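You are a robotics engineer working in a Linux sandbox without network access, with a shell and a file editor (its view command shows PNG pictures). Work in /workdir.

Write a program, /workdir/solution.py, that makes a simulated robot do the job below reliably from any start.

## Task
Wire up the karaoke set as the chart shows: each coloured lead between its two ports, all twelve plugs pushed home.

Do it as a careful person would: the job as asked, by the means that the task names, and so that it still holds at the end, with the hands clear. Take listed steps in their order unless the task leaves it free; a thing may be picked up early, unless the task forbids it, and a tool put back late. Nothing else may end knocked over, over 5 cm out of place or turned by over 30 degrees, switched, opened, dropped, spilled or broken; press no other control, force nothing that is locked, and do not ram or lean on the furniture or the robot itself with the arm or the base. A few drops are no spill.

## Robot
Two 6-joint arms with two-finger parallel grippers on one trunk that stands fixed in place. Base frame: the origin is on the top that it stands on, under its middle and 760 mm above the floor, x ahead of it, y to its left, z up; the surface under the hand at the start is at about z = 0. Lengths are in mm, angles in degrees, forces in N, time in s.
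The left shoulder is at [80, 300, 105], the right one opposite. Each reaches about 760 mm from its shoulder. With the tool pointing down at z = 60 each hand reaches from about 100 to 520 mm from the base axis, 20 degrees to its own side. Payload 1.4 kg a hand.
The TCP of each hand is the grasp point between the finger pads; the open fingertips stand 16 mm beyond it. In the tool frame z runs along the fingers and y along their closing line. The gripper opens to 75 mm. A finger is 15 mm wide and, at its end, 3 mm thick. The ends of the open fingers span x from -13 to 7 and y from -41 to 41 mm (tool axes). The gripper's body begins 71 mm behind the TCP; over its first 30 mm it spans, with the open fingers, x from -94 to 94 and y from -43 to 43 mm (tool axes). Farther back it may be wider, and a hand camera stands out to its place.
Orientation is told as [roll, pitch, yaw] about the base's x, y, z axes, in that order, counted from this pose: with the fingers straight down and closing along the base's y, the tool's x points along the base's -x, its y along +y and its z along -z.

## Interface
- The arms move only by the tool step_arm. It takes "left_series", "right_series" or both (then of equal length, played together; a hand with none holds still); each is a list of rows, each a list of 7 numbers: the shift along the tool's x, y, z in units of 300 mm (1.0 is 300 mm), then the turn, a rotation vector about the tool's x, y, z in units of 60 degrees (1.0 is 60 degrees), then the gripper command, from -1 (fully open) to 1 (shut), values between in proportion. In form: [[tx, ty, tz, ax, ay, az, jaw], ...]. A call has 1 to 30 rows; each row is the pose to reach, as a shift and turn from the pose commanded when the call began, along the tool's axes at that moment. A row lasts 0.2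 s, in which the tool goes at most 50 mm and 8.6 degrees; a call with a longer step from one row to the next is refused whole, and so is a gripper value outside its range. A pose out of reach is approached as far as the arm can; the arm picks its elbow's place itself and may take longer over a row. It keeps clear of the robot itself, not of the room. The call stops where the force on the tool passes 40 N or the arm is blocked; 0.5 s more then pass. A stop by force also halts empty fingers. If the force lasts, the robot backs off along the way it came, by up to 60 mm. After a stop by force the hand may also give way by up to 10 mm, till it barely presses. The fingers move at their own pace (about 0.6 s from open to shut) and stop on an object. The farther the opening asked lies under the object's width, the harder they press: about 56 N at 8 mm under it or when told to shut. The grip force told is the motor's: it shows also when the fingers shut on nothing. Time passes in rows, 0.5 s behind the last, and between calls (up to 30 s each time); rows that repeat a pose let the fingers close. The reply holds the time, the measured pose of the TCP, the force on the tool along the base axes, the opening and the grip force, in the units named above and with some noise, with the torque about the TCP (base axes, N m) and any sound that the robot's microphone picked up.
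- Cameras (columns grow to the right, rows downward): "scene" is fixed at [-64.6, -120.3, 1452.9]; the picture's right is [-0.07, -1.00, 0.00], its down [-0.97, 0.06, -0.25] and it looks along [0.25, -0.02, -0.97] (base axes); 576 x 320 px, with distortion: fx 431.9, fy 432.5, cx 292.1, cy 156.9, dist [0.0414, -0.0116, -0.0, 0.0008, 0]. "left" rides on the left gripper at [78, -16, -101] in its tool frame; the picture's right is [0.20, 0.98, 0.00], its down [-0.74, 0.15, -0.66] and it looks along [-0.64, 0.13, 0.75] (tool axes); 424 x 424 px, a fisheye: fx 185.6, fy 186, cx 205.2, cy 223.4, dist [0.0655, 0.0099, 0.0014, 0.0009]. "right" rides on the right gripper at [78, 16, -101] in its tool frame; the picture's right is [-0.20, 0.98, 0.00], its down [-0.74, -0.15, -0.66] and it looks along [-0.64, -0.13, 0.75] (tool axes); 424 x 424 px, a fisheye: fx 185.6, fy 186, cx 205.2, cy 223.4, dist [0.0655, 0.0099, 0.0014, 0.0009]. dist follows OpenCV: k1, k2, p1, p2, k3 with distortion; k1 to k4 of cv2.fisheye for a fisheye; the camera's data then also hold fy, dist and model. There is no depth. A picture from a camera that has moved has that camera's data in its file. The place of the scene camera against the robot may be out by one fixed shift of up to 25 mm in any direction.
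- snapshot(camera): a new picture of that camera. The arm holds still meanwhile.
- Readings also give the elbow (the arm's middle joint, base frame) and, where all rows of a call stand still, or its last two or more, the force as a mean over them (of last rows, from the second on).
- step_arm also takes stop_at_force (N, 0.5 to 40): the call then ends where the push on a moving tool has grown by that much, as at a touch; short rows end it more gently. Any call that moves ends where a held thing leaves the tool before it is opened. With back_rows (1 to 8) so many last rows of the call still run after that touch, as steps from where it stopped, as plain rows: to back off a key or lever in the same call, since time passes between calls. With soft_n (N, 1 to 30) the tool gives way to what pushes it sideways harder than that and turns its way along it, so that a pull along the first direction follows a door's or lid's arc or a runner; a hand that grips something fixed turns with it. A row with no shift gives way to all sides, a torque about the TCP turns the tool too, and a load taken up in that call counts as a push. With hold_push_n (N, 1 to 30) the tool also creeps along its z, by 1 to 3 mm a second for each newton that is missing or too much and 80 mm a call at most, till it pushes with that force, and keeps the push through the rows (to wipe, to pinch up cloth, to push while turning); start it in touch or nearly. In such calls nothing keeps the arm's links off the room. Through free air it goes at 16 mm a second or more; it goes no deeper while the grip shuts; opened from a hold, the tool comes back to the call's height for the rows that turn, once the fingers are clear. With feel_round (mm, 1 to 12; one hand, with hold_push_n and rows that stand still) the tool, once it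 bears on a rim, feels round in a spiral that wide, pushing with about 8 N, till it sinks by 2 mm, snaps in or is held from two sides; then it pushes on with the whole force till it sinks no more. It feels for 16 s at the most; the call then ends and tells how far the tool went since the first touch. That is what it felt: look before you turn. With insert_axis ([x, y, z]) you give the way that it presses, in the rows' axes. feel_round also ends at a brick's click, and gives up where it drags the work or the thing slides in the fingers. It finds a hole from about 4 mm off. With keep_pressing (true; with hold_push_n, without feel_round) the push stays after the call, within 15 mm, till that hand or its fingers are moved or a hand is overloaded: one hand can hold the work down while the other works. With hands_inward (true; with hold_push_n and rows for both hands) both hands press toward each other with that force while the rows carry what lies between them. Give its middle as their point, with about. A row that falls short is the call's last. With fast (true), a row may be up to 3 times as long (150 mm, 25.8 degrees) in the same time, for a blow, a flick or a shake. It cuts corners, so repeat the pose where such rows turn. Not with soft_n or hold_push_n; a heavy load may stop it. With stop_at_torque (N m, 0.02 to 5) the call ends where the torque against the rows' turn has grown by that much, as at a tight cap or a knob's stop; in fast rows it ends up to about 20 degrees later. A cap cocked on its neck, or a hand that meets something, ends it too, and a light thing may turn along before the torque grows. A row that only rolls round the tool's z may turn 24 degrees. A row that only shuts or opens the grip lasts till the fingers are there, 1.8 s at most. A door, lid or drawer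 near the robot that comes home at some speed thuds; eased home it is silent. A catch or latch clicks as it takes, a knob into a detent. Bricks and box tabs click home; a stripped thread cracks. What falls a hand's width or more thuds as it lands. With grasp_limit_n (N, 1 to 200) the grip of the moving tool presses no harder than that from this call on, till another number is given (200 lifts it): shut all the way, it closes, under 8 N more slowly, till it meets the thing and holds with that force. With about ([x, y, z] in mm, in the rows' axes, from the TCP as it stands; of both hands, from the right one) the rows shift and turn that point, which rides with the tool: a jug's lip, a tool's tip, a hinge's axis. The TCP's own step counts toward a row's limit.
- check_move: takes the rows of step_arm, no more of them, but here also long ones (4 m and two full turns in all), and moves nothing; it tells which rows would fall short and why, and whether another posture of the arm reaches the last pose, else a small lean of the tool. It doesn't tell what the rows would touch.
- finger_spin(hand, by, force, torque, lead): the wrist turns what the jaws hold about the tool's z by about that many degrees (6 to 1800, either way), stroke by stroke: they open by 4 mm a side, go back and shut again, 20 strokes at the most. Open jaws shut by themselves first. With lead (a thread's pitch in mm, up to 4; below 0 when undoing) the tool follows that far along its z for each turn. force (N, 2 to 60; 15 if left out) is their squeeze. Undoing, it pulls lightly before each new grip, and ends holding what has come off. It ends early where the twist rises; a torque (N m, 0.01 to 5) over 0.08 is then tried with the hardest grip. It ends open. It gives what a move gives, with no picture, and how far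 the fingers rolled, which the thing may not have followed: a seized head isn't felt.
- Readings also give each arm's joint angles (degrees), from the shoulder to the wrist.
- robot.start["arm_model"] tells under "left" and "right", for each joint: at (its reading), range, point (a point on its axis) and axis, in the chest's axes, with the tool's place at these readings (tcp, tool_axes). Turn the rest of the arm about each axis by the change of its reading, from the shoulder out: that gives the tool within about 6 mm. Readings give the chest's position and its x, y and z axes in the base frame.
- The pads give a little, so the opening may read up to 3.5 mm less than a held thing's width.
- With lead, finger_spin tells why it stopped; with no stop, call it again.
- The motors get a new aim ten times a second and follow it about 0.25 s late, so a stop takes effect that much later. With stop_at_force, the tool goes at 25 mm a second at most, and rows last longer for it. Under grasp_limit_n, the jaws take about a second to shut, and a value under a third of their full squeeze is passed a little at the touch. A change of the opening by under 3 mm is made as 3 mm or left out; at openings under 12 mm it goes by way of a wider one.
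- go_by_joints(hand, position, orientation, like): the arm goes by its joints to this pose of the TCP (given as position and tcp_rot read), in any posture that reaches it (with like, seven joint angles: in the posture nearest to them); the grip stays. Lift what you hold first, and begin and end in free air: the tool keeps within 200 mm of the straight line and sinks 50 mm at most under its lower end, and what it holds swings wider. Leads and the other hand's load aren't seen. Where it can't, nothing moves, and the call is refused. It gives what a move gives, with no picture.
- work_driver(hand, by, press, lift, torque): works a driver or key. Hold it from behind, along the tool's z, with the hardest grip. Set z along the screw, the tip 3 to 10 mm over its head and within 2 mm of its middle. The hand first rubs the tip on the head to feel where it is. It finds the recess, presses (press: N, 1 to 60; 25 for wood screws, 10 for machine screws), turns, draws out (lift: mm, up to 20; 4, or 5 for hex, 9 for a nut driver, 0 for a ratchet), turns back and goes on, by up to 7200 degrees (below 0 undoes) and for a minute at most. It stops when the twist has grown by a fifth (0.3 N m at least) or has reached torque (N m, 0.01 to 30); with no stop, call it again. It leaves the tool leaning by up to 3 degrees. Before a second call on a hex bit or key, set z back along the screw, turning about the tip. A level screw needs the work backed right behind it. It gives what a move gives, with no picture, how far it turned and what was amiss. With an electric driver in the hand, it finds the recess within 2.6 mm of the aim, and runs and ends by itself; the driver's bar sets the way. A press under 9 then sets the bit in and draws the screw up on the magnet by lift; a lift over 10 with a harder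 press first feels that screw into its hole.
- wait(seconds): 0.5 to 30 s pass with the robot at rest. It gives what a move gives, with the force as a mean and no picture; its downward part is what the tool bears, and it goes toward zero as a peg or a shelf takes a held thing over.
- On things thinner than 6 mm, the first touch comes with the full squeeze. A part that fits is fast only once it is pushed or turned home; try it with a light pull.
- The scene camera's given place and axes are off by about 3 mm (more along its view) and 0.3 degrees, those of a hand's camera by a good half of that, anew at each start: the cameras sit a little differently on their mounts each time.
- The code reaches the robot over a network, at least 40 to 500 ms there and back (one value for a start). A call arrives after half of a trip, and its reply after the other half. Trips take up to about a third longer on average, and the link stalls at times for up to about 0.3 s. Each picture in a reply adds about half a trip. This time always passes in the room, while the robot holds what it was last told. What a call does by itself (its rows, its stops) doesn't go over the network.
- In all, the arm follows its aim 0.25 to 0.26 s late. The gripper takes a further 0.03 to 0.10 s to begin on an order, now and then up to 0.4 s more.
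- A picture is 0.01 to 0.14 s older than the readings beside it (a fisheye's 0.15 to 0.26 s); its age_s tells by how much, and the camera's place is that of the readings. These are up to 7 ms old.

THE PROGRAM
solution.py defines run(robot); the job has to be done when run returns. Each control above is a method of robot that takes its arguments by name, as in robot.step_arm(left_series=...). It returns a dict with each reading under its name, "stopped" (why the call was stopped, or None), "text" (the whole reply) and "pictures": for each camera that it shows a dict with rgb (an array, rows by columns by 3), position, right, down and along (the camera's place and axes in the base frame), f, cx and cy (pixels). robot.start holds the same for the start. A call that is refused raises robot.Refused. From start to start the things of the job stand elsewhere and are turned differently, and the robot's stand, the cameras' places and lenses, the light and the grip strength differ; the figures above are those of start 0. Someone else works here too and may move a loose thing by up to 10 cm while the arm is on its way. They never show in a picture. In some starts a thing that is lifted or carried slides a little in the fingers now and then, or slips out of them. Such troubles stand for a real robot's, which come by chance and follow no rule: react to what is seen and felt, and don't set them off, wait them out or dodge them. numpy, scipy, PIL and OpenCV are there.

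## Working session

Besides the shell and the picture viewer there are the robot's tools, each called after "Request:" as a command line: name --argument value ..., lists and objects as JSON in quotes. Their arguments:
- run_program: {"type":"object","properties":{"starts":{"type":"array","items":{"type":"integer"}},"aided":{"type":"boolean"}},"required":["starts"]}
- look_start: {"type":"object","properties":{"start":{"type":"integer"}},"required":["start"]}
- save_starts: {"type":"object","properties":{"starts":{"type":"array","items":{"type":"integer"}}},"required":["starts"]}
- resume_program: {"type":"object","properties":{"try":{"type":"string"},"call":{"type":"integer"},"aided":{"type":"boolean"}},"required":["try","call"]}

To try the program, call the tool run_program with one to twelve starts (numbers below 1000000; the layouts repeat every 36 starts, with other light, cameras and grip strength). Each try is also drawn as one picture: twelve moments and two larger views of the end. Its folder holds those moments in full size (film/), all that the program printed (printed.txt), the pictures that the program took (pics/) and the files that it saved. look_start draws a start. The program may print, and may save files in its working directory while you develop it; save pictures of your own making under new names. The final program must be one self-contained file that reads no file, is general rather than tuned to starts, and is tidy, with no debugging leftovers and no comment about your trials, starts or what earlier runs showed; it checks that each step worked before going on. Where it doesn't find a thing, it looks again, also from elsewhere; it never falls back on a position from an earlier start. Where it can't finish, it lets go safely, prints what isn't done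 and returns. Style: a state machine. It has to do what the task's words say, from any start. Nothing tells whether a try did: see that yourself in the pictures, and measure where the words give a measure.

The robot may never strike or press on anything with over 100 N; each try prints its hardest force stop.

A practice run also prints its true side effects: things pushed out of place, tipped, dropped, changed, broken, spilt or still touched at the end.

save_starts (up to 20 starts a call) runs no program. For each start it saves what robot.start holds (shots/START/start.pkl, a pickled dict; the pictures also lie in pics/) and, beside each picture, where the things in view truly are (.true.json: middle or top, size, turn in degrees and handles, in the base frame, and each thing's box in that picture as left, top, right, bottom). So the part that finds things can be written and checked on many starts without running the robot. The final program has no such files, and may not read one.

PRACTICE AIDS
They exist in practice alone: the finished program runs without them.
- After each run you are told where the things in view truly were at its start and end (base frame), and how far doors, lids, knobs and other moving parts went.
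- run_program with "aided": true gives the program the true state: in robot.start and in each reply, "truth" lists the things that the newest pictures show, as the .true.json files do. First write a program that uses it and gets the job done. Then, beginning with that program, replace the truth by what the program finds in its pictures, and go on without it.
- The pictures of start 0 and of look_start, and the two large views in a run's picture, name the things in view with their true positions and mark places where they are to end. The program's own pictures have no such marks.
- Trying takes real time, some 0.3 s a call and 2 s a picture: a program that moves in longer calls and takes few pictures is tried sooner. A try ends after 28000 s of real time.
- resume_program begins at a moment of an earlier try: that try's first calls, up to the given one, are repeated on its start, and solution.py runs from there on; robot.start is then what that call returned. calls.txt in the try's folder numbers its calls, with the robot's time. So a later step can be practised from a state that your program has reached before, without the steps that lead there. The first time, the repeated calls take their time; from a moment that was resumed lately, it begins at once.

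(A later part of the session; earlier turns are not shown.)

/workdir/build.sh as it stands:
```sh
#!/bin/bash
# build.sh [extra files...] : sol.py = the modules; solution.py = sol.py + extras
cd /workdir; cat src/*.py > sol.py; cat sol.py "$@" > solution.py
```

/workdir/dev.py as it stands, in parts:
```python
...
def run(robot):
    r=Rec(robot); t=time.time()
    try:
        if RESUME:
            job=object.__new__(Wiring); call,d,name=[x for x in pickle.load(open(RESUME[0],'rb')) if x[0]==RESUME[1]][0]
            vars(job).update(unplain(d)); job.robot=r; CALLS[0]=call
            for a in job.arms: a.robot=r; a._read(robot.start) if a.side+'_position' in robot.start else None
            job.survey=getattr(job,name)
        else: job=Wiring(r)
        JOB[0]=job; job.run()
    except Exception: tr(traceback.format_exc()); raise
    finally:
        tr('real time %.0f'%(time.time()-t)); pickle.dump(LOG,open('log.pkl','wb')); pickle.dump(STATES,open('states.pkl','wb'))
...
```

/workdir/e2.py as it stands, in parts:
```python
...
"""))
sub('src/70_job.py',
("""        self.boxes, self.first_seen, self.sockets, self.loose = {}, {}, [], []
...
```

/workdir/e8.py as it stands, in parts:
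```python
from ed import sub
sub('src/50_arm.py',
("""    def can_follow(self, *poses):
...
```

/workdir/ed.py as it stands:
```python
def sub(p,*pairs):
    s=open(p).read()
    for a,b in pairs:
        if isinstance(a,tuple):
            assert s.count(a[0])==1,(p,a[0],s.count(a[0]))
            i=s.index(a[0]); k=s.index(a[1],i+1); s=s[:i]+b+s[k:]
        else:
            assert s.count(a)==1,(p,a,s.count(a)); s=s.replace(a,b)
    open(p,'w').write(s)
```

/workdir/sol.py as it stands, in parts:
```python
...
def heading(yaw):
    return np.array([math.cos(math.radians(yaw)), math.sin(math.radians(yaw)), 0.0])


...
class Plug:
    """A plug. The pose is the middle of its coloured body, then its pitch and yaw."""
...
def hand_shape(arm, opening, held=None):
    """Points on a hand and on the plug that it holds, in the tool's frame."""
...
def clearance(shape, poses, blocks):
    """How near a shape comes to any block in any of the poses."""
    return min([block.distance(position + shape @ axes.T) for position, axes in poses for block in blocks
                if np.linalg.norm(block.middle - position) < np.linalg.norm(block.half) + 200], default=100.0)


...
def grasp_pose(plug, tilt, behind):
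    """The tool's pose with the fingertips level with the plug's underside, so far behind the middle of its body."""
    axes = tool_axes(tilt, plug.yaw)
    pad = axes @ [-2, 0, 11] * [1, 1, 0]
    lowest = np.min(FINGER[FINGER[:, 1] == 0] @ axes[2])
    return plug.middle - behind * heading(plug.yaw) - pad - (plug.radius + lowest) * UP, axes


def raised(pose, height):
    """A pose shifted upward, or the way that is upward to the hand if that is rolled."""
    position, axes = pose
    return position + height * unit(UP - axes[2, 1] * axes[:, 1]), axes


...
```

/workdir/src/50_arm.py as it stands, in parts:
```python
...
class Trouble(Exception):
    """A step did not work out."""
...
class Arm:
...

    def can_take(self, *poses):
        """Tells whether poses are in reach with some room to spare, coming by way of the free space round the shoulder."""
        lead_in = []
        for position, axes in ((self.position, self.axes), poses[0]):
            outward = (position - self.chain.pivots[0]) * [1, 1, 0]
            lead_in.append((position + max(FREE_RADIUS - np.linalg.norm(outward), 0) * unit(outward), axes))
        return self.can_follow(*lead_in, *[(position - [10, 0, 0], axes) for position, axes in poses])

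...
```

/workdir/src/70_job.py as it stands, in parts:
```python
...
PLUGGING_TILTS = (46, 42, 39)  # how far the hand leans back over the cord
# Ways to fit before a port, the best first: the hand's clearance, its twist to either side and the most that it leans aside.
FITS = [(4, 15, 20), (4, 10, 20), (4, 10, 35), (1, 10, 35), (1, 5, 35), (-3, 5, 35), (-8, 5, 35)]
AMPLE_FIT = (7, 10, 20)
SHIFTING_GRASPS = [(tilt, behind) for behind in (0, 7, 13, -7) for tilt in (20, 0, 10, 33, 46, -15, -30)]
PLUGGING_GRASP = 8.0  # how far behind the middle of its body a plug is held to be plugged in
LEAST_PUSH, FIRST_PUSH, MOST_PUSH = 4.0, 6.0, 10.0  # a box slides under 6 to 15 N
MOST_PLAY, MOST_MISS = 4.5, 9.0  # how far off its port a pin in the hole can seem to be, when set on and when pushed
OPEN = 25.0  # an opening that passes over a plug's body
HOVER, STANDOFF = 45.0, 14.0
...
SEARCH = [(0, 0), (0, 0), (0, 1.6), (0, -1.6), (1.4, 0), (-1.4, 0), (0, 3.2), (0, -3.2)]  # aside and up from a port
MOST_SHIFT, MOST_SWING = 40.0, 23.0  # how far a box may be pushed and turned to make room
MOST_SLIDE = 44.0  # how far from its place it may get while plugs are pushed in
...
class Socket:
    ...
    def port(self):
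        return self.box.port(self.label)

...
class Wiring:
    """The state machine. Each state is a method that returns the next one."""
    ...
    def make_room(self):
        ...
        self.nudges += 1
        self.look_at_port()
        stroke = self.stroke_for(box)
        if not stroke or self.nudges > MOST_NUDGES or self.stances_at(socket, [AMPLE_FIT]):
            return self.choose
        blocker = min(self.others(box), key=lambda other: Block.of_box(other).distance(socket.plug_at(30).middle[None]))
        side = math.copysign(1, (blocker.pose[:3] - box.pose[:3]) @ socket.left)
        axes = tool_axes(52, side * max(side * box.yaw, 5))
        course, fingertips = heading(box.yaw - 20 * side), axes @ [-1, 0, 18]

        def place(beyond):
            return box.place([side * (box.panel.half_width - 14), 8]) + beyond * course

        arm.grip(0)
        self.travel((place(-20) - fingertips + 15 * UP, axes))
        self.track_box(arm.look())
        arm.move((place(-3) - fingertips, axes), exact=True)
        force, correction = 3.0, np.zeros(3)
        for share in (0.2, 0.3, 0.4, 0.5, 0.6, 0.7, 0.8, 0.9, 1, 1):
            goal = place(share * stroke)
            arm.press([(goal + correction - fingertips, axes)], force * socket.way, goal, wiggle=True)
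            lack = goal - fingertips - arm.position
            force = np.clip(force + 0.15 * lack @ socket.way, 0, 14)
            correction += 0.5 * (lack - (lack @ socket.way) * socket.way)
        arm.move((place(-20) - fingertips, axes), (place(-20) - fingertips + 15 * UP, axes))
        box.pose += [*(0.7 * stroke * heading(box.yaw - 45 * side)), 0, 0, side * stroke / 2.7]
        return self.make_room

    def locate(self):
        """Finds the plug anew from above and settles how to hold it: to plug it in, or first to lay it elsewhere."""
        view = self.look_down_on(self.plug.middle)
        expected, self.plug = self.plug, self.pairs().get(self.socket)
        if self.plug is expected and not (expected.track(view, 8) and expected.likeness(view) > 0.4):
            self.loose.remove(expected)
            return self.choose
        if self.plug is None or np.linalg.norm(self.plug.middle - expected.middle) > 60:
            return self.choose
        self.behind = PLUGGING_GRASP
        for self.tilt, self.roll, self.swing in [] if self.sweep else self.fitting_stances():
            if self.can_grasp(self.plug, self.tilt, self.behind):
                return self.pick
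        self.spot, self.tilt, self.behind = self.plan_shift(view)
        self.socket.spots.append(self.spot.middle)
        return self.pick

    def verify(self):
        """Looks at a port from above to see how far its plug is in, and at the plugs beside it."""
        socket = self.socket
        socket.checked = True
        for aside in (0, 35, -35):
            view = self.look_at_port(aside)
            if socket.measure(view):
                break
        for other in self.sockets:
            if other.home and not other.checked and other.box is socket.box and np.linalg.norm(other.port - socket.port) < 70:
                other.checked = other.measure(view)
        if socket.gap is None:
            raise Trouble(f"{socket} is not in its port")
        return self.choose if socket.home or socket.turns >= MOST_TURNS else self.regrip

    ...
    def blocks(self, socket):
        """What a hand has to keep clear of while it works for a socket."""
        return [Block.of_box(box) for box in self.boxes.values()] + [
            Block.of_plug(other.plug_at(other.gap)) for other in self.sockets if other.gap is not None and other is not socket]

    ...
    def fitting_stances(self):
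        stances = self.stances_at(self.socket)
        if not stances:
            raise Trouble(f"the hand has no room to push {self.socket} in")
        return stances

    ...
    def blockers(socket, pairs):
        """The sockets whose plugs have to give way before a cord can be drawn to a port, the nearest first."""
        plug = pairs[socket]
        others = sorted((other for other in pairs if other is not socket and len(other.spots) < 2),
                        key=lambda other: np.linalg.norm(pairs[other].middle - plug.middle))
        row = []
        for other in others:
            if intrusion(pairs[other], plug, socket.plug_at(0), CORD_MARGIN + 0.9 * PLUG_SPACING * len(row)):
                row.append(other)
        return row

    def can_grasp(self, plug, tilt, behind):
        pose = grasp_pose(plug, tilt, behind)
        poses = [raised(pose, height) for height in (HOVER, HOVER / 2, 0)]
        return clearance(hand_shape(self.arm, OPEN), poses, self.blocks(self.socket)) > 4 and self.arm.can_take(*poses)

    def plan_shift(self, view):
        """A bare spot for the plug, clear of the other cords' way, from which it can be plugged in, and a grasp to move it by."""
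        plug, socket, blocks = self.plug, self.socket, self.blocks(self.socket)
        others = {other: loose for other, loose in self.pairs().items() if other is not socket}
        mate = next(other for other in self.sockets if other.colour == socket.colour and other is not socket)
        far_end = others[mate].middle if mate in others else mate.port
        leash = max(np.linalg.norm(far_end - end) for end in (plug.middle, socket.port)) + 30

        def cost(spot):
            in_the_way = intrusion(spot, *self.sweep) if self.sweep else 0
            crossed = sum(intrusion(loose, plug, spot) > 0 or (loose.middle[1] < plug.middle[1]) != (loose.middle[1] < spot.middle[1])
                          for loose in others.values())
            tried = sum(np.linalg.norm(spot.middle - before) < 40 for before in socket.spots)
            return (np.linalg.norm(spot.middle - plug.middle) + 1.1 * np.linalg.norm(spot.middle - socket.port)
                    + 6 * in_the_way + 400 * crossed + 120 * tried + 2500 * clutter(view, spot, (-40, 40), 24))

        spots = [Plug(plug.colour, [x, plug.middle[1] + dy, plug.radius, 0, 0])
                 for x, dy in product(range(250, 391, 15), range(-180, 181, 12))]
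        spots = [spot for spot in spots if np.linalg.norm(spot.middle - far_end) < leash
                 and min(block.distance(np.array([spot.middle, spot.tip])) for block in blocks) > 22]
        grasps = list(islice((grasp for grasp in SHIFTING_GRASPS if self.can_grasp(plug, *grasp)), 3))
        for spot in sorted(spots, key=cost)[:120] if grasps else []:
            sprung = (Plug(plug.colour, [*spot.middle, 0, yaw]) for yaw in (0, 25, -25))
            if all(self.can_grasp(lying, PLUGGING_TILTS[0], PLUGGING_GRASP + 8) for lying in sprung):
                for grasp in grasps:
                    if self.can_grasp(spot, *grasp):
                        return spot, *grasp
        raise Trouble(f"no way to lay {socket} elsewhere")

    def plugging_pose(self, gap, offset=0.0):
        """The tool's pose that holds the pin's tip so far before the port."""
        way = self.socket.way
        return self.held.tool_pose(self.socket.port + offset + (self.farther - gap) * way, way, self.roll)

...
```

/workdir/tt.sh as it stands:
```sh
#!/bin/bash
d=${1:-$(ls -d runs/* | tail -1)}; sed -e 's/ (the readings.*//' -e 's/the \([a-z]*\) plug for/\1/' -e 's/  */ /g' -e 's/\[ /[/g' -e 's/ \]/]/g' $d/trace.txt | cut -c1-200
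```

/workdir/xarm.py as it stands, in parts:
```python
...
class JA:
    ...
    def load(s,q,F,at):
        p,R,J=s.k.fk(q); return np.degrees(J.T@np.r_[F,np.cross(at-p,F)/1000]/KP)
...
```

```bash
cd /workdir && ls shots | head -50 | tr '\n' ' '; ls shots/19 shots/19/pics 2>/dev/null; for f in shots/19/pics/*.true.json; do echo $f; python -c "
import json,sys
d=json.load(open('$f'))
d=d if isinstance(d,list) else d.get('things',d)
print([t.get('name') for t in d] if isinstance(d,list) else d.keys())"; done; sed -n 85,110p src/30_faces.py | cut -c1-190; ./tt.sh runs/049_start91 | sed -n 6,52p | cut -c1-150
```

```text
0 1 10 11 12 13 14 15 16 17 18 19 2 20 21 22 23 24 25 26 27 28 29 3 30 31 32 33 34 35 4 5 6 7 8 9 shots/19:
pics
start.pkl

shots/19/pics:
000_left.json
000_left.png
000_left.true.json
000_right.json
000_right.png
000_right.true.json
000_scene.json
000_scene.png
000_scene.true.json
shots/19/pics/000_left.true.json
['blue lead', 'blue plug', 'blue plug', 'yellow lead', 'yellow plug', 'yellow plug', 'green lead', 'green plug', 'green plug', 'purple lead', 'purple plug', 'purple plug', 'red lead', 'red plug', 'red plug', 'orange lead']
shots/19/pics/000_right.true.json
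['blue lead', 'blue plug', 'blue plug', 'yellow lead', 'yellow plug', 'yellow plug', 'green lead', 'green plug', 'green plug', 'purple lead', 'purple plug', 'purple plug', 'red lead', 'red plug', 'red plug', 'orange lead']
shots/19/pics/000_scene.true.json
['blue lead', 'blue plug', 'blue plug', 'yellow lead', 'yellow plug', 'yellow plug', 'green lead', 'green plug', 'green plug', 'purple lead', 'purple plug', 'purple plug', 'red lead', 'red plug', 'red plug', 'orange lead']
    def window(self, centre, half):
        """The slice of the art round a place."""
        low, high = (np.round((np.array(centre) + side * np.array(half) - self.corner) * ART_SCALE).astype(int)
                     for side in (-1, 1))
        return np.s_[low[1]:high[1] + 1, low[0]:high[0] + 1]


LARGE_BORE, SMALL_BORE = 3.3, 1.8
LIGHT_PANEL = {"ink": 0.2, "socket": 0.15, "ring": 0.55}
GREY_PANEL = {"ink": 2.7, "socket": 0.45, "ring": 1.15}
DARK_PANEL = {"ink": 3.5, "socket": 0.7, "ring": 1.6, "cone": 0.6}


def source_panel(title, labels, bore):
    words = [(title, -0.25, 32.2, 10.55), (labels[0], -30.25, 17, 9), (labels[1], 29.75, 17, 9)]
    return Panel(74.3, -24.5, 44.4, 130, {labels[0]: (-30, bore), labels[1]: (30, bore)}, words, GREY_PANEL)


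def speaker_panel(title):
    words = [(title, -0.25, 131.7, 10.6), ("IN", -0.25, 17, 8.8)]
    return Panel(54.2, -24.6, 144.6, 120, {"IN": (0, LARGE_BORE)}, words, DARK_PANEL, cone=(75, 44.5))


def mixer_panel():
    ports = {"OUT L": (-100, LARGE_BORE), "MIC 1": (-60, LARGE_BORE), "MIC 2": (-20, LARGE_BORE),
             "MUSIC L": (20, SMALL_BORE), "MUSIC R": (60, SMALL_BORE), "OUT R": (100, LARGE_BORE)}
 39 MAKE_ROOM red MUSIC R left
 49 press 3.0 [507.9 -24.6 47.7] [1.5 -1.9 1.4] box [531.6 39.7 -14.2] f [-1. -0. 1.]
 50 press 2.7 [508.1 -24.2 44.8] [-0.5 -1. -0.8] box [531.6 39.7 -14.2] f [-4. 2. -1.]
 51 press 2.8 [507.9 -25.8 42.2] [-2.8 -1.5 -4.1] box [531.6 39.7 -14.2] f [-1. -1. 0.]
 52 press 3.1 [508. -25.2 44.9] [-4.8 -0.2 -3.5] box [531.6 39.7 -14.2] f [-4. 2. 0.]
 53 press 3.8 [509.6 -26.9 44.7] [-5.3 -0.5 -4.4] box [531.6 39.7 -14.2] f [-5. 2. 0.]
 54 press 4.6 [514.9 -31.2 48.7] [-2. -3.7 -1.2] box [531.6 39.7 -14.2] f [-4. 0. 1.]
 55 press 4.7 [517.2 -32. 46.] [-2. -4.4 -2.7] box [531.6 39.7 -14.2] f [-5. -1. -0.]
 56 press 4.8 [519.8 -33.1 49.4] [-1.8 -5.1 0.5] box [531.6 39.7 -14.2] f [-6. 2. -0.]
 57 press 4.9 [521.8 -34.1 47.1] [-2. -5.6 -0.2] box [531.6 39.7 -14.2] f [-3. -2. 0.]
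 58 press 5.0 [522.6 -34.2 47.3] [-1.2 -6.4 0.4] box [531.6 39.7 -14.2] f [-6. 2. -1.]
 59 LEFT(433,536,0.8) MICS(360,383,-3.7) MIXER(357,150,1.0) MUSIC(540,25,-5.3) RIGHT(455,-237,-4.4) 
 bl(319,620,-4) ye(276,573,-5) gr(317,541,-12) gr(261,276,-12) ye(278,225,-4) bl(283,181,-8) or(222,124,0) re(282,74,2) pu(269,18,1) pu(274,-253,-2) r
 59 MAKE_ROOM red MUSIC R left
 63 note MUSIC True [540.2 25.2 27.4 -5.3] [543.7 34.7 29.7 -0.3 -0.4 -6.1]
 69 press 3.0 [522.9 -32.7 41.] [-5.5 -0.1 -5.1] box [544.4 30.8 -5.4] f [-3. -0. 1.]
 70 press 3.8 [526.1 -34.3 45.7] [-4.5 -1. -3.] box [544.4 30.8 -5.4] f [-4. -0. 0.]
 71 press 4.5 [529.4 -36. 46.1] [-3.3 -2.1 -2.9] box [544.4 30.8 -5.4] f [-3. 0. 0.]
 72 press 4.9 [533.8 -37.9 48.7] [-1.2 -3.8 -0.2] box [544.4 30.8 -5.4] f [-6. 2. 0.]
 73 press 5.1 [536.3 -38.1 49.1] [-0.9 -4. 1.4] box [544.4 30.8 -5.4] f [-8. 2. 0.]
 74 press 5.1 [539.4 -39.7 49.1] [-0.1 -5.3 2.9] box [544.4 30.8 -5.4] f [-8. 2. 0.]
 75 press 5.1 [541.2 -39.8 45.6] [-0.5 -5.2 0.8] box [544.4 30.8 -5.4] f [-4. -2. 1.]
 76 press 5.1 [542.5 -41.5 45.6] [-1.4 -6.2 0.6] box [544.4 30.8 -5.4] f [-8. 0. 0.]
 77 press 5.2 [546. -42.2 45.8] [-0.1 -6.7 0.5] box [544.4 30.8 -5.4] f [-6. 0. -1.]
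 78 press 5.1 [546.3 -41.6 47.1] [0.1 -6.6 1.6] box [544.4 30.8 -5.4] f [-5. -0. -1.]
 79 LEFT(433,536,0.8) MICS(360,383,-3.7) MIXER(357,150,1.0) MUSIC(555,18,3.4) RIGHT(455,-237,-4.4) 
 bl(319,620,-4) ye(276,573,-5) gr(317,541,-12) gr(261,276,-12) ye(278,225,-4) bl(283,181,-8) or(222,124,0) re(282,74,2) pu(269,18,1) pu(274,-253,-2) r
 79 MAKE_ROOM red MUSIC R left
 83 LEFT(433,536,0.8) MICS(360,383,-3.7) MIXER(357,150,1.0) MUSIC(557,20,3.3) RIGHT(455,-237,-4.4) 
 bl(319,620,-4) ye(276,573,-5) gr(317,541,-12) gr(261,276,-12) ye(278,225,-4) bl(283,181,-8) or(222,124,0) re(282,74,2) pu(269,18,1) pu(274,-253,-2) r
 83 MAKE_ROOM purple MUSIC L left
 93 press 3.0 [545.6 -47.8 42.9] [-1.8 -1.6 -2.8] box [556.2 16.4 2.3] f [-4. -0. 0.]
 94 press 3.3 [545.9 -48.5 43.7] [-3.2 -2.6 -3.3] box [556.2 16.4 2.3] f [-3. -0. -1.]
 95 press 3.8 [546.3 -48.2 46.1] [-4.6 -2.6 -2.] box [556.2 16.4 2.3] f [-7. 1. 0.]
 96 press 4.5 [548.3 -48.6 45.4] [-4.3 -3. -2.4] box [556.2 16.4 2.3] f [-6. -0. 0.]
 97 press 5.1 [552. -50.2 46.2] [-2.2 -4.4 -1.8] box [556.2 16.4 2.3] f [-3. -2. 1.]
 98 press 5.5 [556.2 -48.9 48.] [0.3 -3.6 0.3] box [556.2 16.4 2.3] f [-4. -3. 0.]
 99 press 5.5 [557.7 -50.3 48.2] [0.1 -4.5 1.6] box [556.2 16.4 2.3] f [-4. -2. 1.]
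 100 press 5.5 [559.8 -51. 44.6] [0.5 -5.3 -0.7] box [556.2 16.4 2.3] f [-4. -1. -0.]
 101 press 5.5 [560.3 -51.3 47.] [-0.8 -5.7 1.1] box [556.2 16.4 2.3] f [-4. -1. -0.]
 102 press 5.6 [561.2 -50.2 44.5] [0.2 -5.1 -0.7] box [556.2 16.4 2.3] f [-7. 0. -1.]
 103 LEFT(433,536,0.8) MICS(360,383,-3.7) MIXER(357,150,1.0) MUSIC(565,8,9.0) RIGHT(455,-237,-4.4) 
 bl(319,620,-4) ye(276,573,-5) gr(317,541,-12) gr(261,276,-12) ye(278,225,-4) bl(283,181,-8) or(222,124,0) re(282,74,2) pu(269,18,1) pu(274,-253,-2) r
 103 MAKE_ROOM purple MUSIC L left
 107 note MUSIC True [565.4 7.9 27. 9.] [569.1 11. 32.7 -0.1 -0.4 8.7]
 107 LEFT(433,536,0.8) MICS(360,383,-3.7) MIXER(357,150,1.0) MUSIC(569,11,8.7) RIGHT(455,-237,-4.4) 
 bl(319,620,-4) ye(276,573,-5) gr(317,541,-12) gr(261,276,-12) ye(278,225,-4) bl(283,181,-8) or(222,124,0) re(282,74,2) pu(269,18,1) pu(274,-253,-2) r
```

```bash
cd /workdir && cp -r src old/src_v10 && cat x2.py && cat > /tmp/e.py <<'E'
from ed import sub
sub('src/70_job.py',
("""(-3, 5, 35), (-8, 5, 35)]""","""(-3, 5, 35), (-8, 5, 45)]"""),
("""PLUGGING_GRASP = 8.0""","""# Spots to lay a plug at, roomy ones first: the step between them, their clearance and how far the cord may turn the plug.
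SPOTS = [(15, 22, 25), (5, 8, 5)]
PLUGGING_GRASP = 8.0"""),
("MOST_SHIFT, MOST_SWING = 40.0, 23.0","MOST_SHIFT, MOST_SWING = 40.0, 25.0"),
("""heading(box.yaw - 20 * side), axes""","""heading(box.yaw - 45 * side), axes"""),
("""- 14), 8]) + beyond * course""","""- 14), 8]) + beyond * (course if beyond > 0 else socket.way)"""),
("""force * socket.way, goal, wiggle=True)
            lack = goal - fingertips - arm.position
            force = np.clip(force + 0.15 * lack @ socket.way, 0, 14)
            correction += 0.5 * (lack - (lack @ socket.way) * socket.way)
""","""force * course, goal, wiggle=True)
            lack = goal - fingertips - arm.position
            force = np.clip(force + 0.15 * lack @ course, 0, 14)
            correction += 0.5 * (lack - (lack @ course) * course)
"""),
("heading(box.yaw - 45 * side)), 0, 0,","heading(box.yaw - 60 * side)), 0, 0,"),
(("        self.behind = PLUGGING_GRASP\n","\n    def verify"),
"""        if not self.sweep and self.plan_plugging(SPARE_REACH):
            return self.pick
        if any(self.plan_shift(view, *kind) for kind in SPOTS) or self.plan_plugging(SPARE_REACH / 4):
            return self.pick
        raise Trouble(f"the hand cannot take {self.socket} where it lies")
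"""),
("if other is not socket and len(other.spots) < 2),","if other is not socket and len(other.spots) + other.troubles // 2 < 2),"),
(("    def can_grasp(","        plug, socket, blocks = self.plug"),
'''    def can_grasp(self, plug, tilt, behind, spare=SPARE_REACH):
        pose = grasp_pose(plug, tilt, behind)
        poses = [raised(pose, height) for height in (HOVER, HOVER / 2, 0)]
        return clearance(hand_shape(self.arm, OPEN), poses, self.blocks(self.socket)) > 4 and self.arm.can_take(poses, spare)

    def plan_plugging(self, spare):
        """Settles on a grasp that fits both where the plug lies and before its port. Tells whether there is one."""
        self.behind = PLUGGING_GRASP
        for self.tilt, self.roll, self.swing in self.fitting_stances():
            if self.can_grasp(self.plug, self.tilt, self.behind, spare):
                return True
        return False

    def plan_shift(self, view, step, room, spring):
        """Settles on a bare spot, out of the other cords' way, from which the plug can be plugged in, and on a grasp to
        move it there by. Tells whether there is one."""
'''),
("range(250, 391, 15)","range(250, 391, step)"),
("for block in blocks) > 22]","for block in blocks) > room]"),
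(("            sprung = (Plug(","\n    def plugging_pose"),
"""            sprung = (Plug(plug.colour, [*spot.middle, 0, yaw]) for yaw in (0, spring, -spring))
            if all(self.can_grasp(lying, PLUGGING_TILTS[0], PLUGGING_GRASP + spring / 3) for lying in sprung):
                for self.tilt, self.behind in grasps:
                    if self.can_grasp(spot, self.tilt, self.behind):
                        self.spot = spot
                        socket.spots.append(spot.middle)
                        return True
        return False
"""),
("OPEN = 25.0","SPARE_REACH = 10.0  # by how much a grasp has to be in reach\nOPEN = 25.0"),
)
sub('src/50_arm.py',
("def can_take(self, *poses):","def can_take(self, poses, spare):"),
("position - [10, 0, 0]","position - [spare, 0, 0]"))
E
python /tmp/e.py 2>&1 || (cp /tmp/e.py e9.py; python e9.py)
cat > x2.py <<'E'
RESUME=('/workdir/runs/049_start91/states.pkl',39)
import pickle as _p
_pick=Wiring.pick
def _stop(s): return None
Wiring.pick=_stop
E
./build.sh dev.py x2.py; python chk.py; python - <<'E'
import pickle
print([(c,n) for c,d,n in pickle.load(open('/workdir/runs/049_start91/states.pkl','rb'))[:8]])
E
sed -n 38,42p runs/049_start91/calls.txt
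```

```text
RESUME=('/workdir/runs/041_start66/states.pkl',884)
def truth(s):
    t=[o for n,_,o in LOG if 'truth' in o and o['truth']][-1]['truth']
    if isinstance(t,dict): t=t.get(s.arm.side,t)
    return t
def xpush(s):
    arm,way=s.arm,s.socket.way; line=s.tip(); sn=arm.snaps
    def rnd(f,g=0,dyaw=0,dp=0,side=0,sw=None,tag=''):
        way=s.socket.way
        tip=line+((s.tip()-line)@way+1)*way
        w=turn([0,0,dyaw])@turn(dp*s.socket.left)@way
        arm.press([s.held.tool_pose(tip,w,s.roll+(sw or s.swing)*k) for k in (0,1,-1,1,-1,1,-1,0)],f*way-g*UP+side*s.socket.left,tip)
        v=arm.look(); s.track_box(v); h=copy.copy(s.held); h.pose=h.pose.copy(); ok=h.track(v,4)
        try: t=[(x.get('middle'),x.get('turn')) for x in truth(s) if 'purple plug' in str(x.get('name')) and x['middle'][0]>450]
        except Exception as e: t=str(truth(s))[:600]
        print('f %.1f down %.1f yaw %d pitch %d side %.1f depth %.1f box'%(f,g,dyaw,dp,side,s.depth()),s.socket.box.pose[[0,1,2,5]],'miss',s.miss(),'held',h.pose[1:4],'F',force(s),t,'SNAP' if arm.snaps>sn else '')
        return arm.snaps>sn
    for a in [(6,),(6,),(7,),(7,),(6,-1.5),(6,-1.5),(6,0,3),(6,0,-3),(6,0,0,3),(6,0,0,-3),(6,0,0,0,2),(6,0,0,0,-2),(8,),(8,),(9,)]:
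        if rnd(*a): break
    s.let_go(); s.verify(); print('gap',s.socket.gap)
Wiring.push=xpush
undefined set()
unused set()
attrs set()
unused defs {'__str__'}
[(0, 'survey'), (34, 'peer'), (39, 'take_stock'), (39, 'choose'), (39, 'make_room'), (59, 'make_room'), (79, 'make_room'), (83, 'choose')]
38 100.7 s check_move
39 103.9 s step_arm
40 108.0 s step_arm
41 108.2 s check_move
42 114.0 s step_arm
```

```bash
cd /workdir && sed -n 1,3p runs/049_start91/calls.txt; sed -n 34,42p runs/049_start91/calls.txt; python - <<'E'
import pickle
L=pickle.load(open('/workdir/runs/049_start91/log.pkl','rb'))
print([(i,L[i][0]) for i in range(33,44)])
E
tail -2 runs/049_start91/calls.txt
sed -i "s/if x\[0\]==RESUME\[1\]\]\[0\]/if x[0]==RESUME[1] and x[2]!='take_stock'][0]/" dev.py; ./build.sh dev.py x2.py
```

```text
1 2.3 s step_arm
2 3.5 s step_arm
3 5.8 s step_arm
34 89.6 s snapshot
35 93.9 s check_move
36 97.3 s step_arm
37 97.4 s snapshot
38 100.7 s check_move
39 103.9 s step_arm
40 108.0 s step_arm
41 108.2 s check_move
42 114.0 s step_arm
[(33, 'step_arm'), (34, 'snapshot'), (35, 'check_move'), (36, 'step_arm'), (37, 'snapshot'), (38, 'check_move'), (39, 'step_arm'), (40, 'step_arm'), (41, 'check_move'), (42, 'step_arm'), (43, 'snapshot')]
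1697 1493.6 s check_move
1698 1496.1 s step_arm
```

Request:
resume_program --try "049_start91" --call 39

```text
start 91: the program ran to its end; ended at 757 s after 248 calls; force stops 0; side effects: none; picture: runs/050_start91/film.png
truly, at the start (base frame, mm): blue lead middle [208.0, 409.0, 3.0]; blue plug middle [294.0, 180.0, 8.0], turned -98.0 degrees; blue plug middle [331.0, 619.0, 8.0], turned -94.0 degrees; yellow lead middle [201.0, 405.0, 4.0]; yellow plug middle [288.0, 227.0, 7.0], turned -91.0 degrees; yellow plug middle [288.0, 573.0, 8.0], turned -96.0 degrees; green lead middle [228.0, 423.0, 3.0]; green plug middle [272.0, 276.0, 8.0], turned -102.0 degrees; green plug middle [329.0, 540.0, 8.0], turned -102.0 degrees; purple lead middle [203.0, -115.0, 4.0]; purple plug middle [268.0, 20.0, 6.0], turned -89.0 degrees; purple plug middle [273.0, -250.0, 6.0], turned -91.0 degrees; red lead middle [201.0, -102.0, 4.0]; red plug middle [282.0, 75.0, 6.0], turned -89.0 degrees; red plug middle [282.0, -280.0, 6.0], turned -92.0 degrees; orange lead middle [125.0, -93.0, 3.0]
truly, at the end (base frame, mm): blue lead middle [208.0, 409.0, 3.0]; blue plug middle [294.0, 180.0, 8.0], turned -98.0 degrees; blue plug middle [331.0, 619.0, 8.0], turned -94.0 degrees; yellow lead middle [201.0, 405.0, 4.0]; yellow plug middle [288.0, 227.0, 7.0], turned -91.0 degrees; yellow plug middle [288.0, 573.0, 8.0], turned -96.0 degrees; green lead middle [228.0, 423.0, 3.0]; green plug middle [272.0, 276.0, 8.0], turned -102.0 degrees; green plug middle [329.0, 540.0, 8.0], turned -102.0 degrees; purple lead middle [203.0, -115.0, 4.0]; purple plug middle [268.0, 20.0, 6.0], turned -89.0 degrees; purple plug middle [273.0, -250.0, 6.0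], turned -91.0 degrees; red lead middle [201.0, -102.0, 4.0]; red plug middle [282.0, 75.0, 6.0], turned -89.0 degrees; red plug middle [282.0, -280.0, 6.0], turned -92.0 degrees; orange lead middle [125.0, -93.0, 3.0]
```

```bash
cd /workdir && ./tt.sh runs/050_start91 | grep -v "^ bl" | cut -c1-150 | head -150
```

```text
 39 MAKE_ROOM red MUSIC R left
 49 press 3.0 [513.7 -41.1 57.1] [5.7 -17.6 10.7] box [533.6 40.4 -13.] f [-2. 2. -1.]
 50 press 0.3 [510. -34.2 46.6] [-1.4 -9.9 5.6] box [533.6 40.4 -13.] f [-2. -1. 1.]
 51 press 0.0 [510.3 -33.9 44.1] [-4.1 -8.8 3.3] box [533.6 40.4 -13.] f [-3. 0. 1.]
 52 press 0.0 [510.8 -34.4 43.2] [-6.5 -8.3 1.3] box [533.6 40.4 -13.] f [-4. 1. -1.]
 53 press 0.0 [511.8 -34.8 43.6] [-8.3 -7.6 0.1] box [533.6 40.4 -13.] f [-2. -2. 1.]
 54 press 0.0 [515.8 -37.2 45.8] [-6.8 -8.8 1.] box [533.6 40.4 -13.] f [-2. -1. 2.]
 55 press 0.0 [522.3 -38.8 47.3] [-2. -8.6 2.2] box [533.6 40.4 -13.] f [0. -1. 0.]
 56 press 0.0 [523.1 -39.2 47.1] [-0.9 -6. 2.5] box [533.6 40.4 -13.] f [-2. 1. 1.]
 57 press 0.0 [523.7 -39.9 45.1] [0.1 -3.5 0.8] box [533.6 40.4 -13.] f [1. -1. 1.]
 58 press 0.0 [522. -39.7 46.3] [0.2 -2.2 1.4] box [533.6 40.4 -13.] f [-1. 0. -0.]
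 59 LEFT(433,536,0.8) MICS(360,383,-3.7) MIXER(357,150,1.0) MUSIC(538,24,-4.1) RIGHT(455,-237,-4.4) 
 59 MAKE_ROOM red MUSIC R left
 63 note MUSIC True [538.5 24.4 27.2 -4.1] [538.1 48.4 25.5 0.1 0.1 -12.3]
 69 press 3.0 [517.4 -39.9 49.9] [5.6 -18.3 10.9] box [536.2 43.1 -11.7] f [-2. 2. -1.]
 70 press 0.2 [517.3 -36.8 44.7] [1.9 -14.6 11.] box [536.2 43.1 -11.7] f [-2. 1. 1.]
 71 press 0.0 [518.7 -38. 40.7] [0.5 -14.8 9.9] box [536.2 43.1 -11.7] f [-2. -0. 0.]
 72 press 0.0 [520.4 -38.6 39.1] [-0.4 -14.2 9.1] box [536.2 43.1 -11.7] f [-2. -1. 1.]
 73 press 0.0 [522. -39.4 38.] [-1. -13.5 8.] box [536.2 43.1 -11.7] f [-3. 0. 0.]
 74 press 0.0 [523.7 -40.1 36.5] [-1. -12.5 5.9] box [536.2 43.1 -11.7] f [1. -2. 2.]
 75 press 0.0 [524.7 -40.2 36.1] [-1.4 -10.6 4.3] box [536.2 43.1 -11.7] f [-2. 0. 0.]
 76 press 0.0 [525.5 -40.2 36.9] [-1.5 -8.4 3.6] box [536.2 43.1 -11.7] f [1. -1. 1.]
 77 press 0.0 [526.7 -40.4 37.6] [-1. -6.2 3.2] box [536.2 43.1 -11.7] f [-1. 1. -1.]
 78 press 0.0 [526.5 -40.5 37.6] [-0.2 -5.7 2.5] box [536.2 43.1 -11.7] f [0. -2. 0.]
 79 LEFT(433,536,0.8) MICS(360,383,-3.7) MIXER(357,150,1.0) MUSIC(541,27,-2.8) RIGHT(455,-237,-4.4) 
 79 MAKE_ROOM red MUSIC R left
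 83 note MUSIC True [541.5 27.2 23.5 -2.8] [537.2 50.2 25.8 0. 0.2 -13.1]
 89 press 3.0 [507.9 -31.6 50.6] [2.8 -19. 6.7] box [531.1 51.5 -13.2] f [-2. 1. -1.]
 90 press 0.4 [507.4 -29.9 47.3] [-2.3 -17.3 6.8] box [531.1 51.5 -13.2] f [-2. -2. 0.]
 91 press 0.0 [507.8 -29.5 42.3] [-6.3 -16.8 3.4] box [531.1 51.5 -13.2] f [-4. -1. 1.]
 92 press 0.0 [508. -29.4 41.8] [-10.1 -16.4 2.1] box [531.1 51.5 -13.2] f [-2. -4. 2.]
 93 press 0.0 [508.2 -29.2 41.9] [-14. -16. 1.2] box [531.1 51.5 -13.2] f [-4. -3. 2.]
 94 press 0.0 [509. -29.2 41.9] [-17.1 -15.5 0.2] box [531.1 51.5 -13.2] f [-6. -2. 3.]
 95 press 0.0 [509.1 -29.9 42.2] [-20.6 -15.6 -0.5] box [531.1 51.5 -13.2] f [-8. 1. 2.]
 96 press 0.0 [511.6 -31.2 42.6] [-21.8 -16.5 -1.] box [531.1 51.5 -13.2] f [-6. -3. 3.]
 97 press 0.0 [526.7 -36.7 46.7] [-9.9 -21.1 2.5] box [531.1 51.5 -13.2] f [-5. -1. 1.]
 98 press 0.0 [526.9 -37.1 46.6] [-7.3 -20.1 3.8] box [531.1 51.5 -13.2] f [-4. -1. 0.]
 99 LEFT(433,536,0.8) MICS(360,383,-3.7) MIXER(357,150,1.0) MUSIC(536,35,-4.3) RIGHT(455,-237,-4.4) 
 99 MAKE_ROOM red MUSIC R left
 103 note MUSIC True [536. 35.5 25.9 -4.3] [536.3 51. 27. -0.8 0.2 -14.8]
 109 press 3.0 [507.5 -29.7 52.5] [3.8 -18.3 7.2] box [531.2 52.2 -14.7] f [1. -1. 0.]
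 110 press 0.3 [505.7 -27.1 45.4] [-1.8 -15.2 3.7] box [531.2 52.2 -14.7] f [-1. 1. -1.]
 111 press 0.0 [506.9 -27.1 43.3] [-4.6 -14.7 1.7] box [531.2 52.2 -14.7] f [-1. -3. 0.]
 112 press 0.0 [507.3 -27. 42.7] [-7.6 -13.8 0.1] box [531.2 52.2 -14.7] f [-3. -1. 0.]
 113 press 0.0 [507.5 -27. 42.7] [-10.7 -12.9 -1.2] box [531.2 52.2 -14.7] f [-5. 2. 0.]
 114 press 0.0 [508.3 -27.6 42.8] [-13. -12.6 -2.4] box [531.2 52.2 -14.7] f [-4. -2. 1.]
 115 press 0.0 [508.7 -27.8 43.] [-15.7 -11.7 -3.4] box [531.2 52.2 -14.7] f [-5. -1. 2.]
 116 press 0.0 [509.3 -28. 43.3] [-18. -10.9 -4.2] box [531.2 52.2 -14.7] f [-7. 2. 0.]
 117 press 0.0 [522.2 -32.9 47.6] [-7.8 -14.6 -1.] box [531.2 52.2 -14.7] f [-2. -0. 0.]
 118 press 0.0 [522.4 -33.2 47.6] [-5.4 -13.6 0.2] box [531.2 52.2 -14.7] f [-1. -2. 0.]
 119 LEFT(433,536,0.8) MICS(360,383,-3.7) MIXER(357,150,1.0) MUSIC(536,36,-5.8) RIGHT(455,-237,-4.4) 
 119 MAKE_ROOM red MUSIC R left
 123 note MUSIC True [535.7 36. 25.7 -5.8] [534.4 53.6 28.6 -1.1 -0.4 -16.5]
 129 press 3.0 [514. -32. 52.5] [4.2 -18.8 6.7] box [537.7 50.7 -14.9] f [0. -2. -0.]
 130 press 0.2 [513.9 -28.9 50.] [0.7 -14.9 7.6] box [537.7 50.7 -14.9] f [-1. -1. 0.]
 131 press 0.0 [514.5 -29.3 44.9] [-1.6 -14.2 4.5] box [537.7 50.7 -14.9] f [-2. -0. 1.]
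 132 press 0.0 [515.7 -29.6 44.3] [-3.2 -13.2 3.5] box [537.7 50.7 -14.9] f [-1. -2. 2.]
 133 press 0.0 [517.4 -30.3 43.5] [-3.8 -12.4 2.] box [537.7 50.7 -14.9] f [0. -3. 0.]
 134 press 0.0 [519. -30.6 42.3] [-4. -10.9 -0.3] box [537.7 50.7 -14.9] f [-2. -1. 0.]
 135 press 0.0 [520.6 -31. 43.2] [-3.7 -9.3 -1.2] box [537.7 50.7 -14.9] f [-1. -0. -1.]
 136 press 0.0 [521.7 -31.3 43.4] [-3.3 -7.3 -2.2] box [537.7 50.7 -14.9] f [0. -2. 0.]
 137 press 0.0 [523.2 -31.8 44.6] [-2.1 -5.2 -2.3] box [537.7 50.7 -14.9] f [-1. 0. -0.]
 138 press 0.0 [522.3 -31.5 44.5] [-1.7 -4.2 -2.9] box [537.7 50.7 -14.9] f [1. -3. 0.]
 139 LEFT(433,536,0.8) MICS(360,383,-3.7) MIXER(357,150,1.0) MUSIC(542,34,-6.0) RIGHT(455,-237,-4.4) 
 139 MAKE_ROOM red MUSIC R left
 143 note MUSIC True [542.1 34.4 27.5 -6.] [537. 56.6 25.8 -0.2 -0. -16.6]
 149 press 3.0 [512.3 -28.8 51.9] [3.4 -18.9 6.5] box [538.6 53.4 -16.6] f [-1. 2. 0.]
 150 press 0.3 [512.9 -26.1 50.7] [0.3 -15.5 8.6] box [538.6 53.4 -16.6] f [-2. 0. 1.]
 151 press 0.0 [514.4 -26.9 47.] [-1.2 -15.2 7.5] box [538.6 53.4 -16.6] f [-0. -2. 2.]
 152 press 0.0 [516.1 -27.7 44.1] [-2. -14.6 5.4] box [538.6 53.4 -16.6] f [-1. -3. 2.]
 153 press 0.0 [516.8 -28.1 42.] [-3.4 -13.4 2.7] box [538.6 53.4 -16.6] f [-3. -2. 1.]
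 154 press 0.0 [519.2 -29. 42.1] [-2.8 -12.6 1.1] box [538.6 53.4 -16.6] f [-1. -1. -0.]
 155 press 0.0 [519.6 -28.9 42.4] [-3.5 -10.4 -0.3] box [538.6 53.4 -16.6] f [-2. 0. 0.]
 156 press 0.0 [520.8 -29.2 42.8] [-3.3 -8.5 -1.3] box [538.6 53.4 -16.6] f [-2. 0. -0.]
 157 press 0.0 [522.2 -29.6 43.3] [-2.5 -6.4 -2.1] box [538.6 53.4 -16.6] f [-2. 1. -1.]
 158 press 0.0 [521.7 -29.6 43.6] [-1.9 -5.9 -2.9] box [538.6 53.4 -16.6] f [1. -2. 1.]
 159 LEFT(433,536,0.8) MICS(360,383,-3.7) MIXER(357,150,1.0) MUSIC(542,37,-7.7) RIGHT(455,-237,-4.4) 
 159 MAKE_ROOM red MUSIC R left
 163 note MUSIC True [542.5 37. 27.2 -7.7] [537.5 59.3 25.5 0. -0.6 -17.7]
 169 press 3.0 [500.7 -9.9 44.1] [-8.3 -4.4 -0.7] box [540.9 57.2 -18.6] f [-4. 3. 4.]
 170 press 3.0 [501.1 -13.7 43.3] [-13.2 -8.3 -1.9] box [540.9 57.2 -18.6] f [-5. 1. 3.]
 171 press 2.8 [503.1 -15.9 42.7] [-17.1 -10.8 -3.2] box [540.9 57.2 -18.6] f [-9. 3. 3.]
 172 press 2.5 [507.2 -16.1 31.1] [-18.6 -11.2 -15.9] box [540.9 57.2 -18.6] f [-7. 2. -1.]
 173 press 2.3 [509.3 -15.6 35.6] [-20.5 -10. -18.3] box [540.9 57.2 -18.6] f [-4. -1. 0.]
 174 press 2.4 [512. -15. 39.7] [-20.9 -8.3 -18.8] box [540.9 57.2 -18.6] f [-6. 2. -0.]
 175 press 2.7 [516.2 -20.2 45.2] [-18.5 -11.8 -15.8] box [540.9 57.2 -18.6] f [-7. 2. -1.]
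 176 press 2.4 [516.5 -20.4 43.9] [-19.5 -9.9 -17.] box [540.9 57.2 -18.6] f [-5. -0. 0.]
 177 press 2.5 [518.1 -23. 44.3] [-19.1 -10.4 -17.1] box [540.9 57.2 -18.6] f [-4. 0. 1.]
 178 press 2.4 [518.1 -23.3 43.7] [-19.1 -10.7 -17.9] box [540.9 57.2 -18.6] f [-4. -1. 1.]
 179 LEFT(433,536,0.8) MICS(360,383,-3.7) MIXER(357,150,1.0) MUSIC(544,41,-9.7) RIGHT(455,-237,-4.4) 
 179 MAKE_ROOM red MUSIC R left
 189 press 3.0 [521.5 -43.7 57.6] [6.2 -17.4 10.8] box [537.4 38.1 -10.1] f [-1. 1. -1.]
 190 press 0.3 [518.3 -35.8 46.1] [-0.3 -9. 4.6] box [537.4 38.1 -10.1] f [1. -2. 1.]
 191 press 0.0 [518.8 -35.7 43.4] [-2.4 -7.7 1.5] box [537.4 38.1 -10.1] f [-2. -0. 0.]
 192 press 0.0 [519. -35.8 43.5] [-4.6 -6.5 -0.1] box [537.4 38.1 -10.1] f [-1. -0. 0.]
 193 press 0.0 [520.9 -36.9 44.8] [-5. -6.4 -0.5] box [537.4 38.1 -10.1] f [-4. 2. -1.]
 194 press 0.0 [525. -39.4 47.1] [-2.9 -7.3 0.7] box [537.4 38.1 -10.1] f [1. -3. 1.]
 195 press 0.0 [527.8 -40.2 46.8] [-1.2 -6. 0.6] box [537.4 38.1 -10.1] f [-2. 1. -1.]
 196 press 0.0 [529.5 -40.4 47.5] [0.1 -3.5 1.3] box [537.4 38.1 -10.1] f [2. -2. 0.]
 197 press 0.0 [528.8 -41.8 45.9] [-0.5 -1.9 0.] box [537.4 38.1 -10.1] f [1. -1. 1.]
 198 press 0.0 [527.7 -41.8 45.8] [-0.6 -1.2 -0.6] box [537.4 38.1 -10.1] f [-0. -1. -0.]
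 199 LEFT(433,536,0.8) MICS(360,383,-3.7) MIXER(357,150,1.0) MUSIC(543,22,-1.2) RIGHT(455,-237,-4.4) 
 199 MAKE_ROOM red MUSIC R left
 203 note MUSIC True [543.1 22.3 26.6 -1.2] [545.6 46. 26.5 0.1 -0.3 -10.4]
 209 press 3.0 [524.9 -41.9 58.3] [6.7 -18.2 12.4] box [541.6 40.8 -11.1] f [1. -1. -0.]
 210 press 0.2 [524.4 -38.1 51.6] [2.9 -13.8 11.9] box [541.6 40.8 -11.1] f [-1. -2. 1.]
 211 press 0.0 [525.2 -39.2 46.3] [1. -13.8 9.4] box [541.6 40.8 -11.1] f [2. -4. 1.]
 212 press 0.0 [526.5 -39.3 44.7] [-0.2 -12.8 8.1] box [541.6 40.8 -11.1] f [-3. 1. 0.]
 213 press 0.0 [528.2 -40.1 43.4] [-0.7 -12.1 6.2] box [541.6 40.8 -11.1] f [-3. 2. 0.]
 214 press 0.0 [529.7 -40.4 43.2] [-1. -10.8 4.7] box [541.6 40.8 -11.1] f [-2. 0. 0.]
 215 press 0.0 [530.9 -40.5 43.2] [-1.1 -8.9 3.3] box [541.6 40.8 -11.1] f [0. -2. 0.]
 216 press 0.0 [532.5 -40.6 44.] [-0.6 -6.7 2.9] box [541.6 40.8 -11.1] f [-2. -0. 0.]
 217 press 0.0 [532.7 -40.4 45.3] [-0.8 -4. 3.2] box [541.6 40.8 -11.1] f [-0. 0. 1.]
 218 press 0.0 [532.9 -40.6 44.3] [0.4 -3.5 2.] box [541.6 40.8 -11.1] f [0. -2. 1.]
 219 LEFT(433,536,0.8) MICS(360,383,-3.7) MIXER(357,150,1.0) MUSIC(547,25,-2.2) RIGHT(455,-237,-4.4) 
 219 MAKE_ROOM red MUSIC R left
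 223 note MUSIC True [547.1 24.9 27.7 -2.2] [546.1 46.7 26.4 0.1 -0.5 -11.]
 229 press 3.0 [526.1 -40.1 57.9] [5.8 -18.6 12.] box [543.8 43. -11.] f [2. -2. 1.]
 230 press 0.2 [525.3 -36.9 51.2] [1.3 -15. 11.3] box [543.8 43. -11.] f [-2. 1. 0.]
 231 press 0.0 [526.4 -37.6 48.] [-0.7 -14.9 10.7] box [543.8 43. -11.] f [1. -2. 2.]
 232 press 0.0 [529.3 -38.4 44.9] [-0.8 -14.8 8.7] box [543.8 43. -11.] f [-2. -2. 1.]
 233 press 0.0 [531.3 -39.1 43.6] [-0.9 -14. 6.8] box [543.8 43. -11.] f [1. -3. 2.]
 234 press 0.0 [532.7 -39.4 43.3] [-1.2 -12.6 5.3] box [543.8 43. -11.] f [-2. -1. -1.]
 235 press 0.0 [533.8 -39.5 43.4] [-1.2 -10.6 4.1] box [543.8 43. -11.] f [-0. -2. 1.]
 236 press 0.0 [534.8 -39.6 44.1] [-1.2 -8.3 3.5] box [543.8 43. -11.] f [-1. -0. 1.]
 237 press 0.0 [535.3 -39.7 44.1] [-1.1 -5.9 2.6] box [543.8 43. -11.] f [-2. 1. -1.]
 238 press 0.0 [535.2 -39.5 44.5] [-0.3 -5.1 2.1] box [543.8 43. -11.] f [-1. 1. -0.]
 239 LEFT(433,536,0.8) MICS(360,383,-3.7) MIXER(357,150,1.0) MUSIC(549,27,-2.1) RIGHT(455,-237,-4.4) 
 239 MAKE_ROOM red MUSIC R left
 243 note MUSIC True [549.3 27.1 27.6 -2.1] [547.7 46.7 32.3 -0.5 -1.4 -12.5]
 249 press 3.0 [521.6 -37.4 56.5] [5.5 -18.1 10.2] box [541.5 44.8 -12.7] f [0. 0. 1.]
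 250 press 0.3 [521. -34.1 50.3] [1.5 -14.1 9.2] box [541.5 44.8 -12.7] f [-2. -0. 0.]
 251 press 0.0 [521.8 -34.4 47.2] [-0.6 -13.4 8.1] box [541.5 44.8 -12.7] f [-3. -0. 0.]
 252 press 0.0 [524. -35. 45.7] [-1.1 -12.8 7.1] box [541.5 44.8 -12.7] f [-3. 0. 1.]
 253 press 0.0 [525.7 -35.5 44.4] [-1.4 -11.8 5.4] box [541.5 44.8 -12.7] f [-3. -0. -0.]
 254 press 0.0 [526.9 -35.9 44.3] [-1.7 -10.4 4.4] box [541.5 44.8 -12.7] f [0. -2. 1.]
 255 press 0.0 [528.4 -36.2 43.8] [-1.4 -8.6 2.9] box [541.5 44.8 -12.7] f [0. -2. 1.]
 256 press 0.0 [529.4 -36.5 43.6] [-1.2 -6.4 1.5] box [541.5 44.8 -12.7] f [-2. 2. -1.]
 257 press 0.0 [531. -36.9 44.] [-0. -4.3 0.5] box [541.5 44.8 -12.7] f [-0. -0. -1.]
 258 press 0.0 [529.3 -36.8 44.8] [-0.4 -3.3 0.2] box [541.5 44.8 -12.7] f [-2. 1. -1.]
 259 LEFT(433,536,0.8) MICS(360,383,-3.7) MIXER(357,150,1.0) MUSIC(546,29,-3.9) RIGHT(455,-237,-4.4) 
 259 MAKE_ROOM red MUSIC R left
 263 note MUSIC True [546.5 28.8 27.8 -3.9] [541.5 51.3 26.9 -0.7 0.1 -13.7]
 269 press 3.0 [515.4 -31.2 54.6] [3.7 -19.5 8.6] box [537.9 52.1 -13.4] f [-1. -1. 1.]
 270 press 0.2 [514.2 -28.7 51.7] [-1.7 -16.8 9.9] box [537.9 52.1 -13.4] f [-3. -1. 2.]
 271 press 0.0 [514. -28.1 47.8] [-6. -15.8 8.9] box [537.9 52.1 -13.4] f [-5. -0. 3.]
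 272 press 0.0 [515. -28.8 45.9] [-9.1 -16.2 7.9] box [537.9 52.1 -13.4] f [-3. -2. 3.]
 273 press 0.0 [516.5 -29.4 45.4] [-11.4 -16.3 7.3] box [537.9 52.1 -13.4] f [-4. -2. 3.]
 274 press 0.0 [525.7 -33.3 46.] [-5.7 -19.5 7.6] box [537.9 52.1 -13.4] f [-4. 0. 1.]
 275 press 0.0 [528.2 -34.1 45.3] [-4. -18. 6.9] box [537.9 52.1 -13.4] f [-3. -2. 1.]
```

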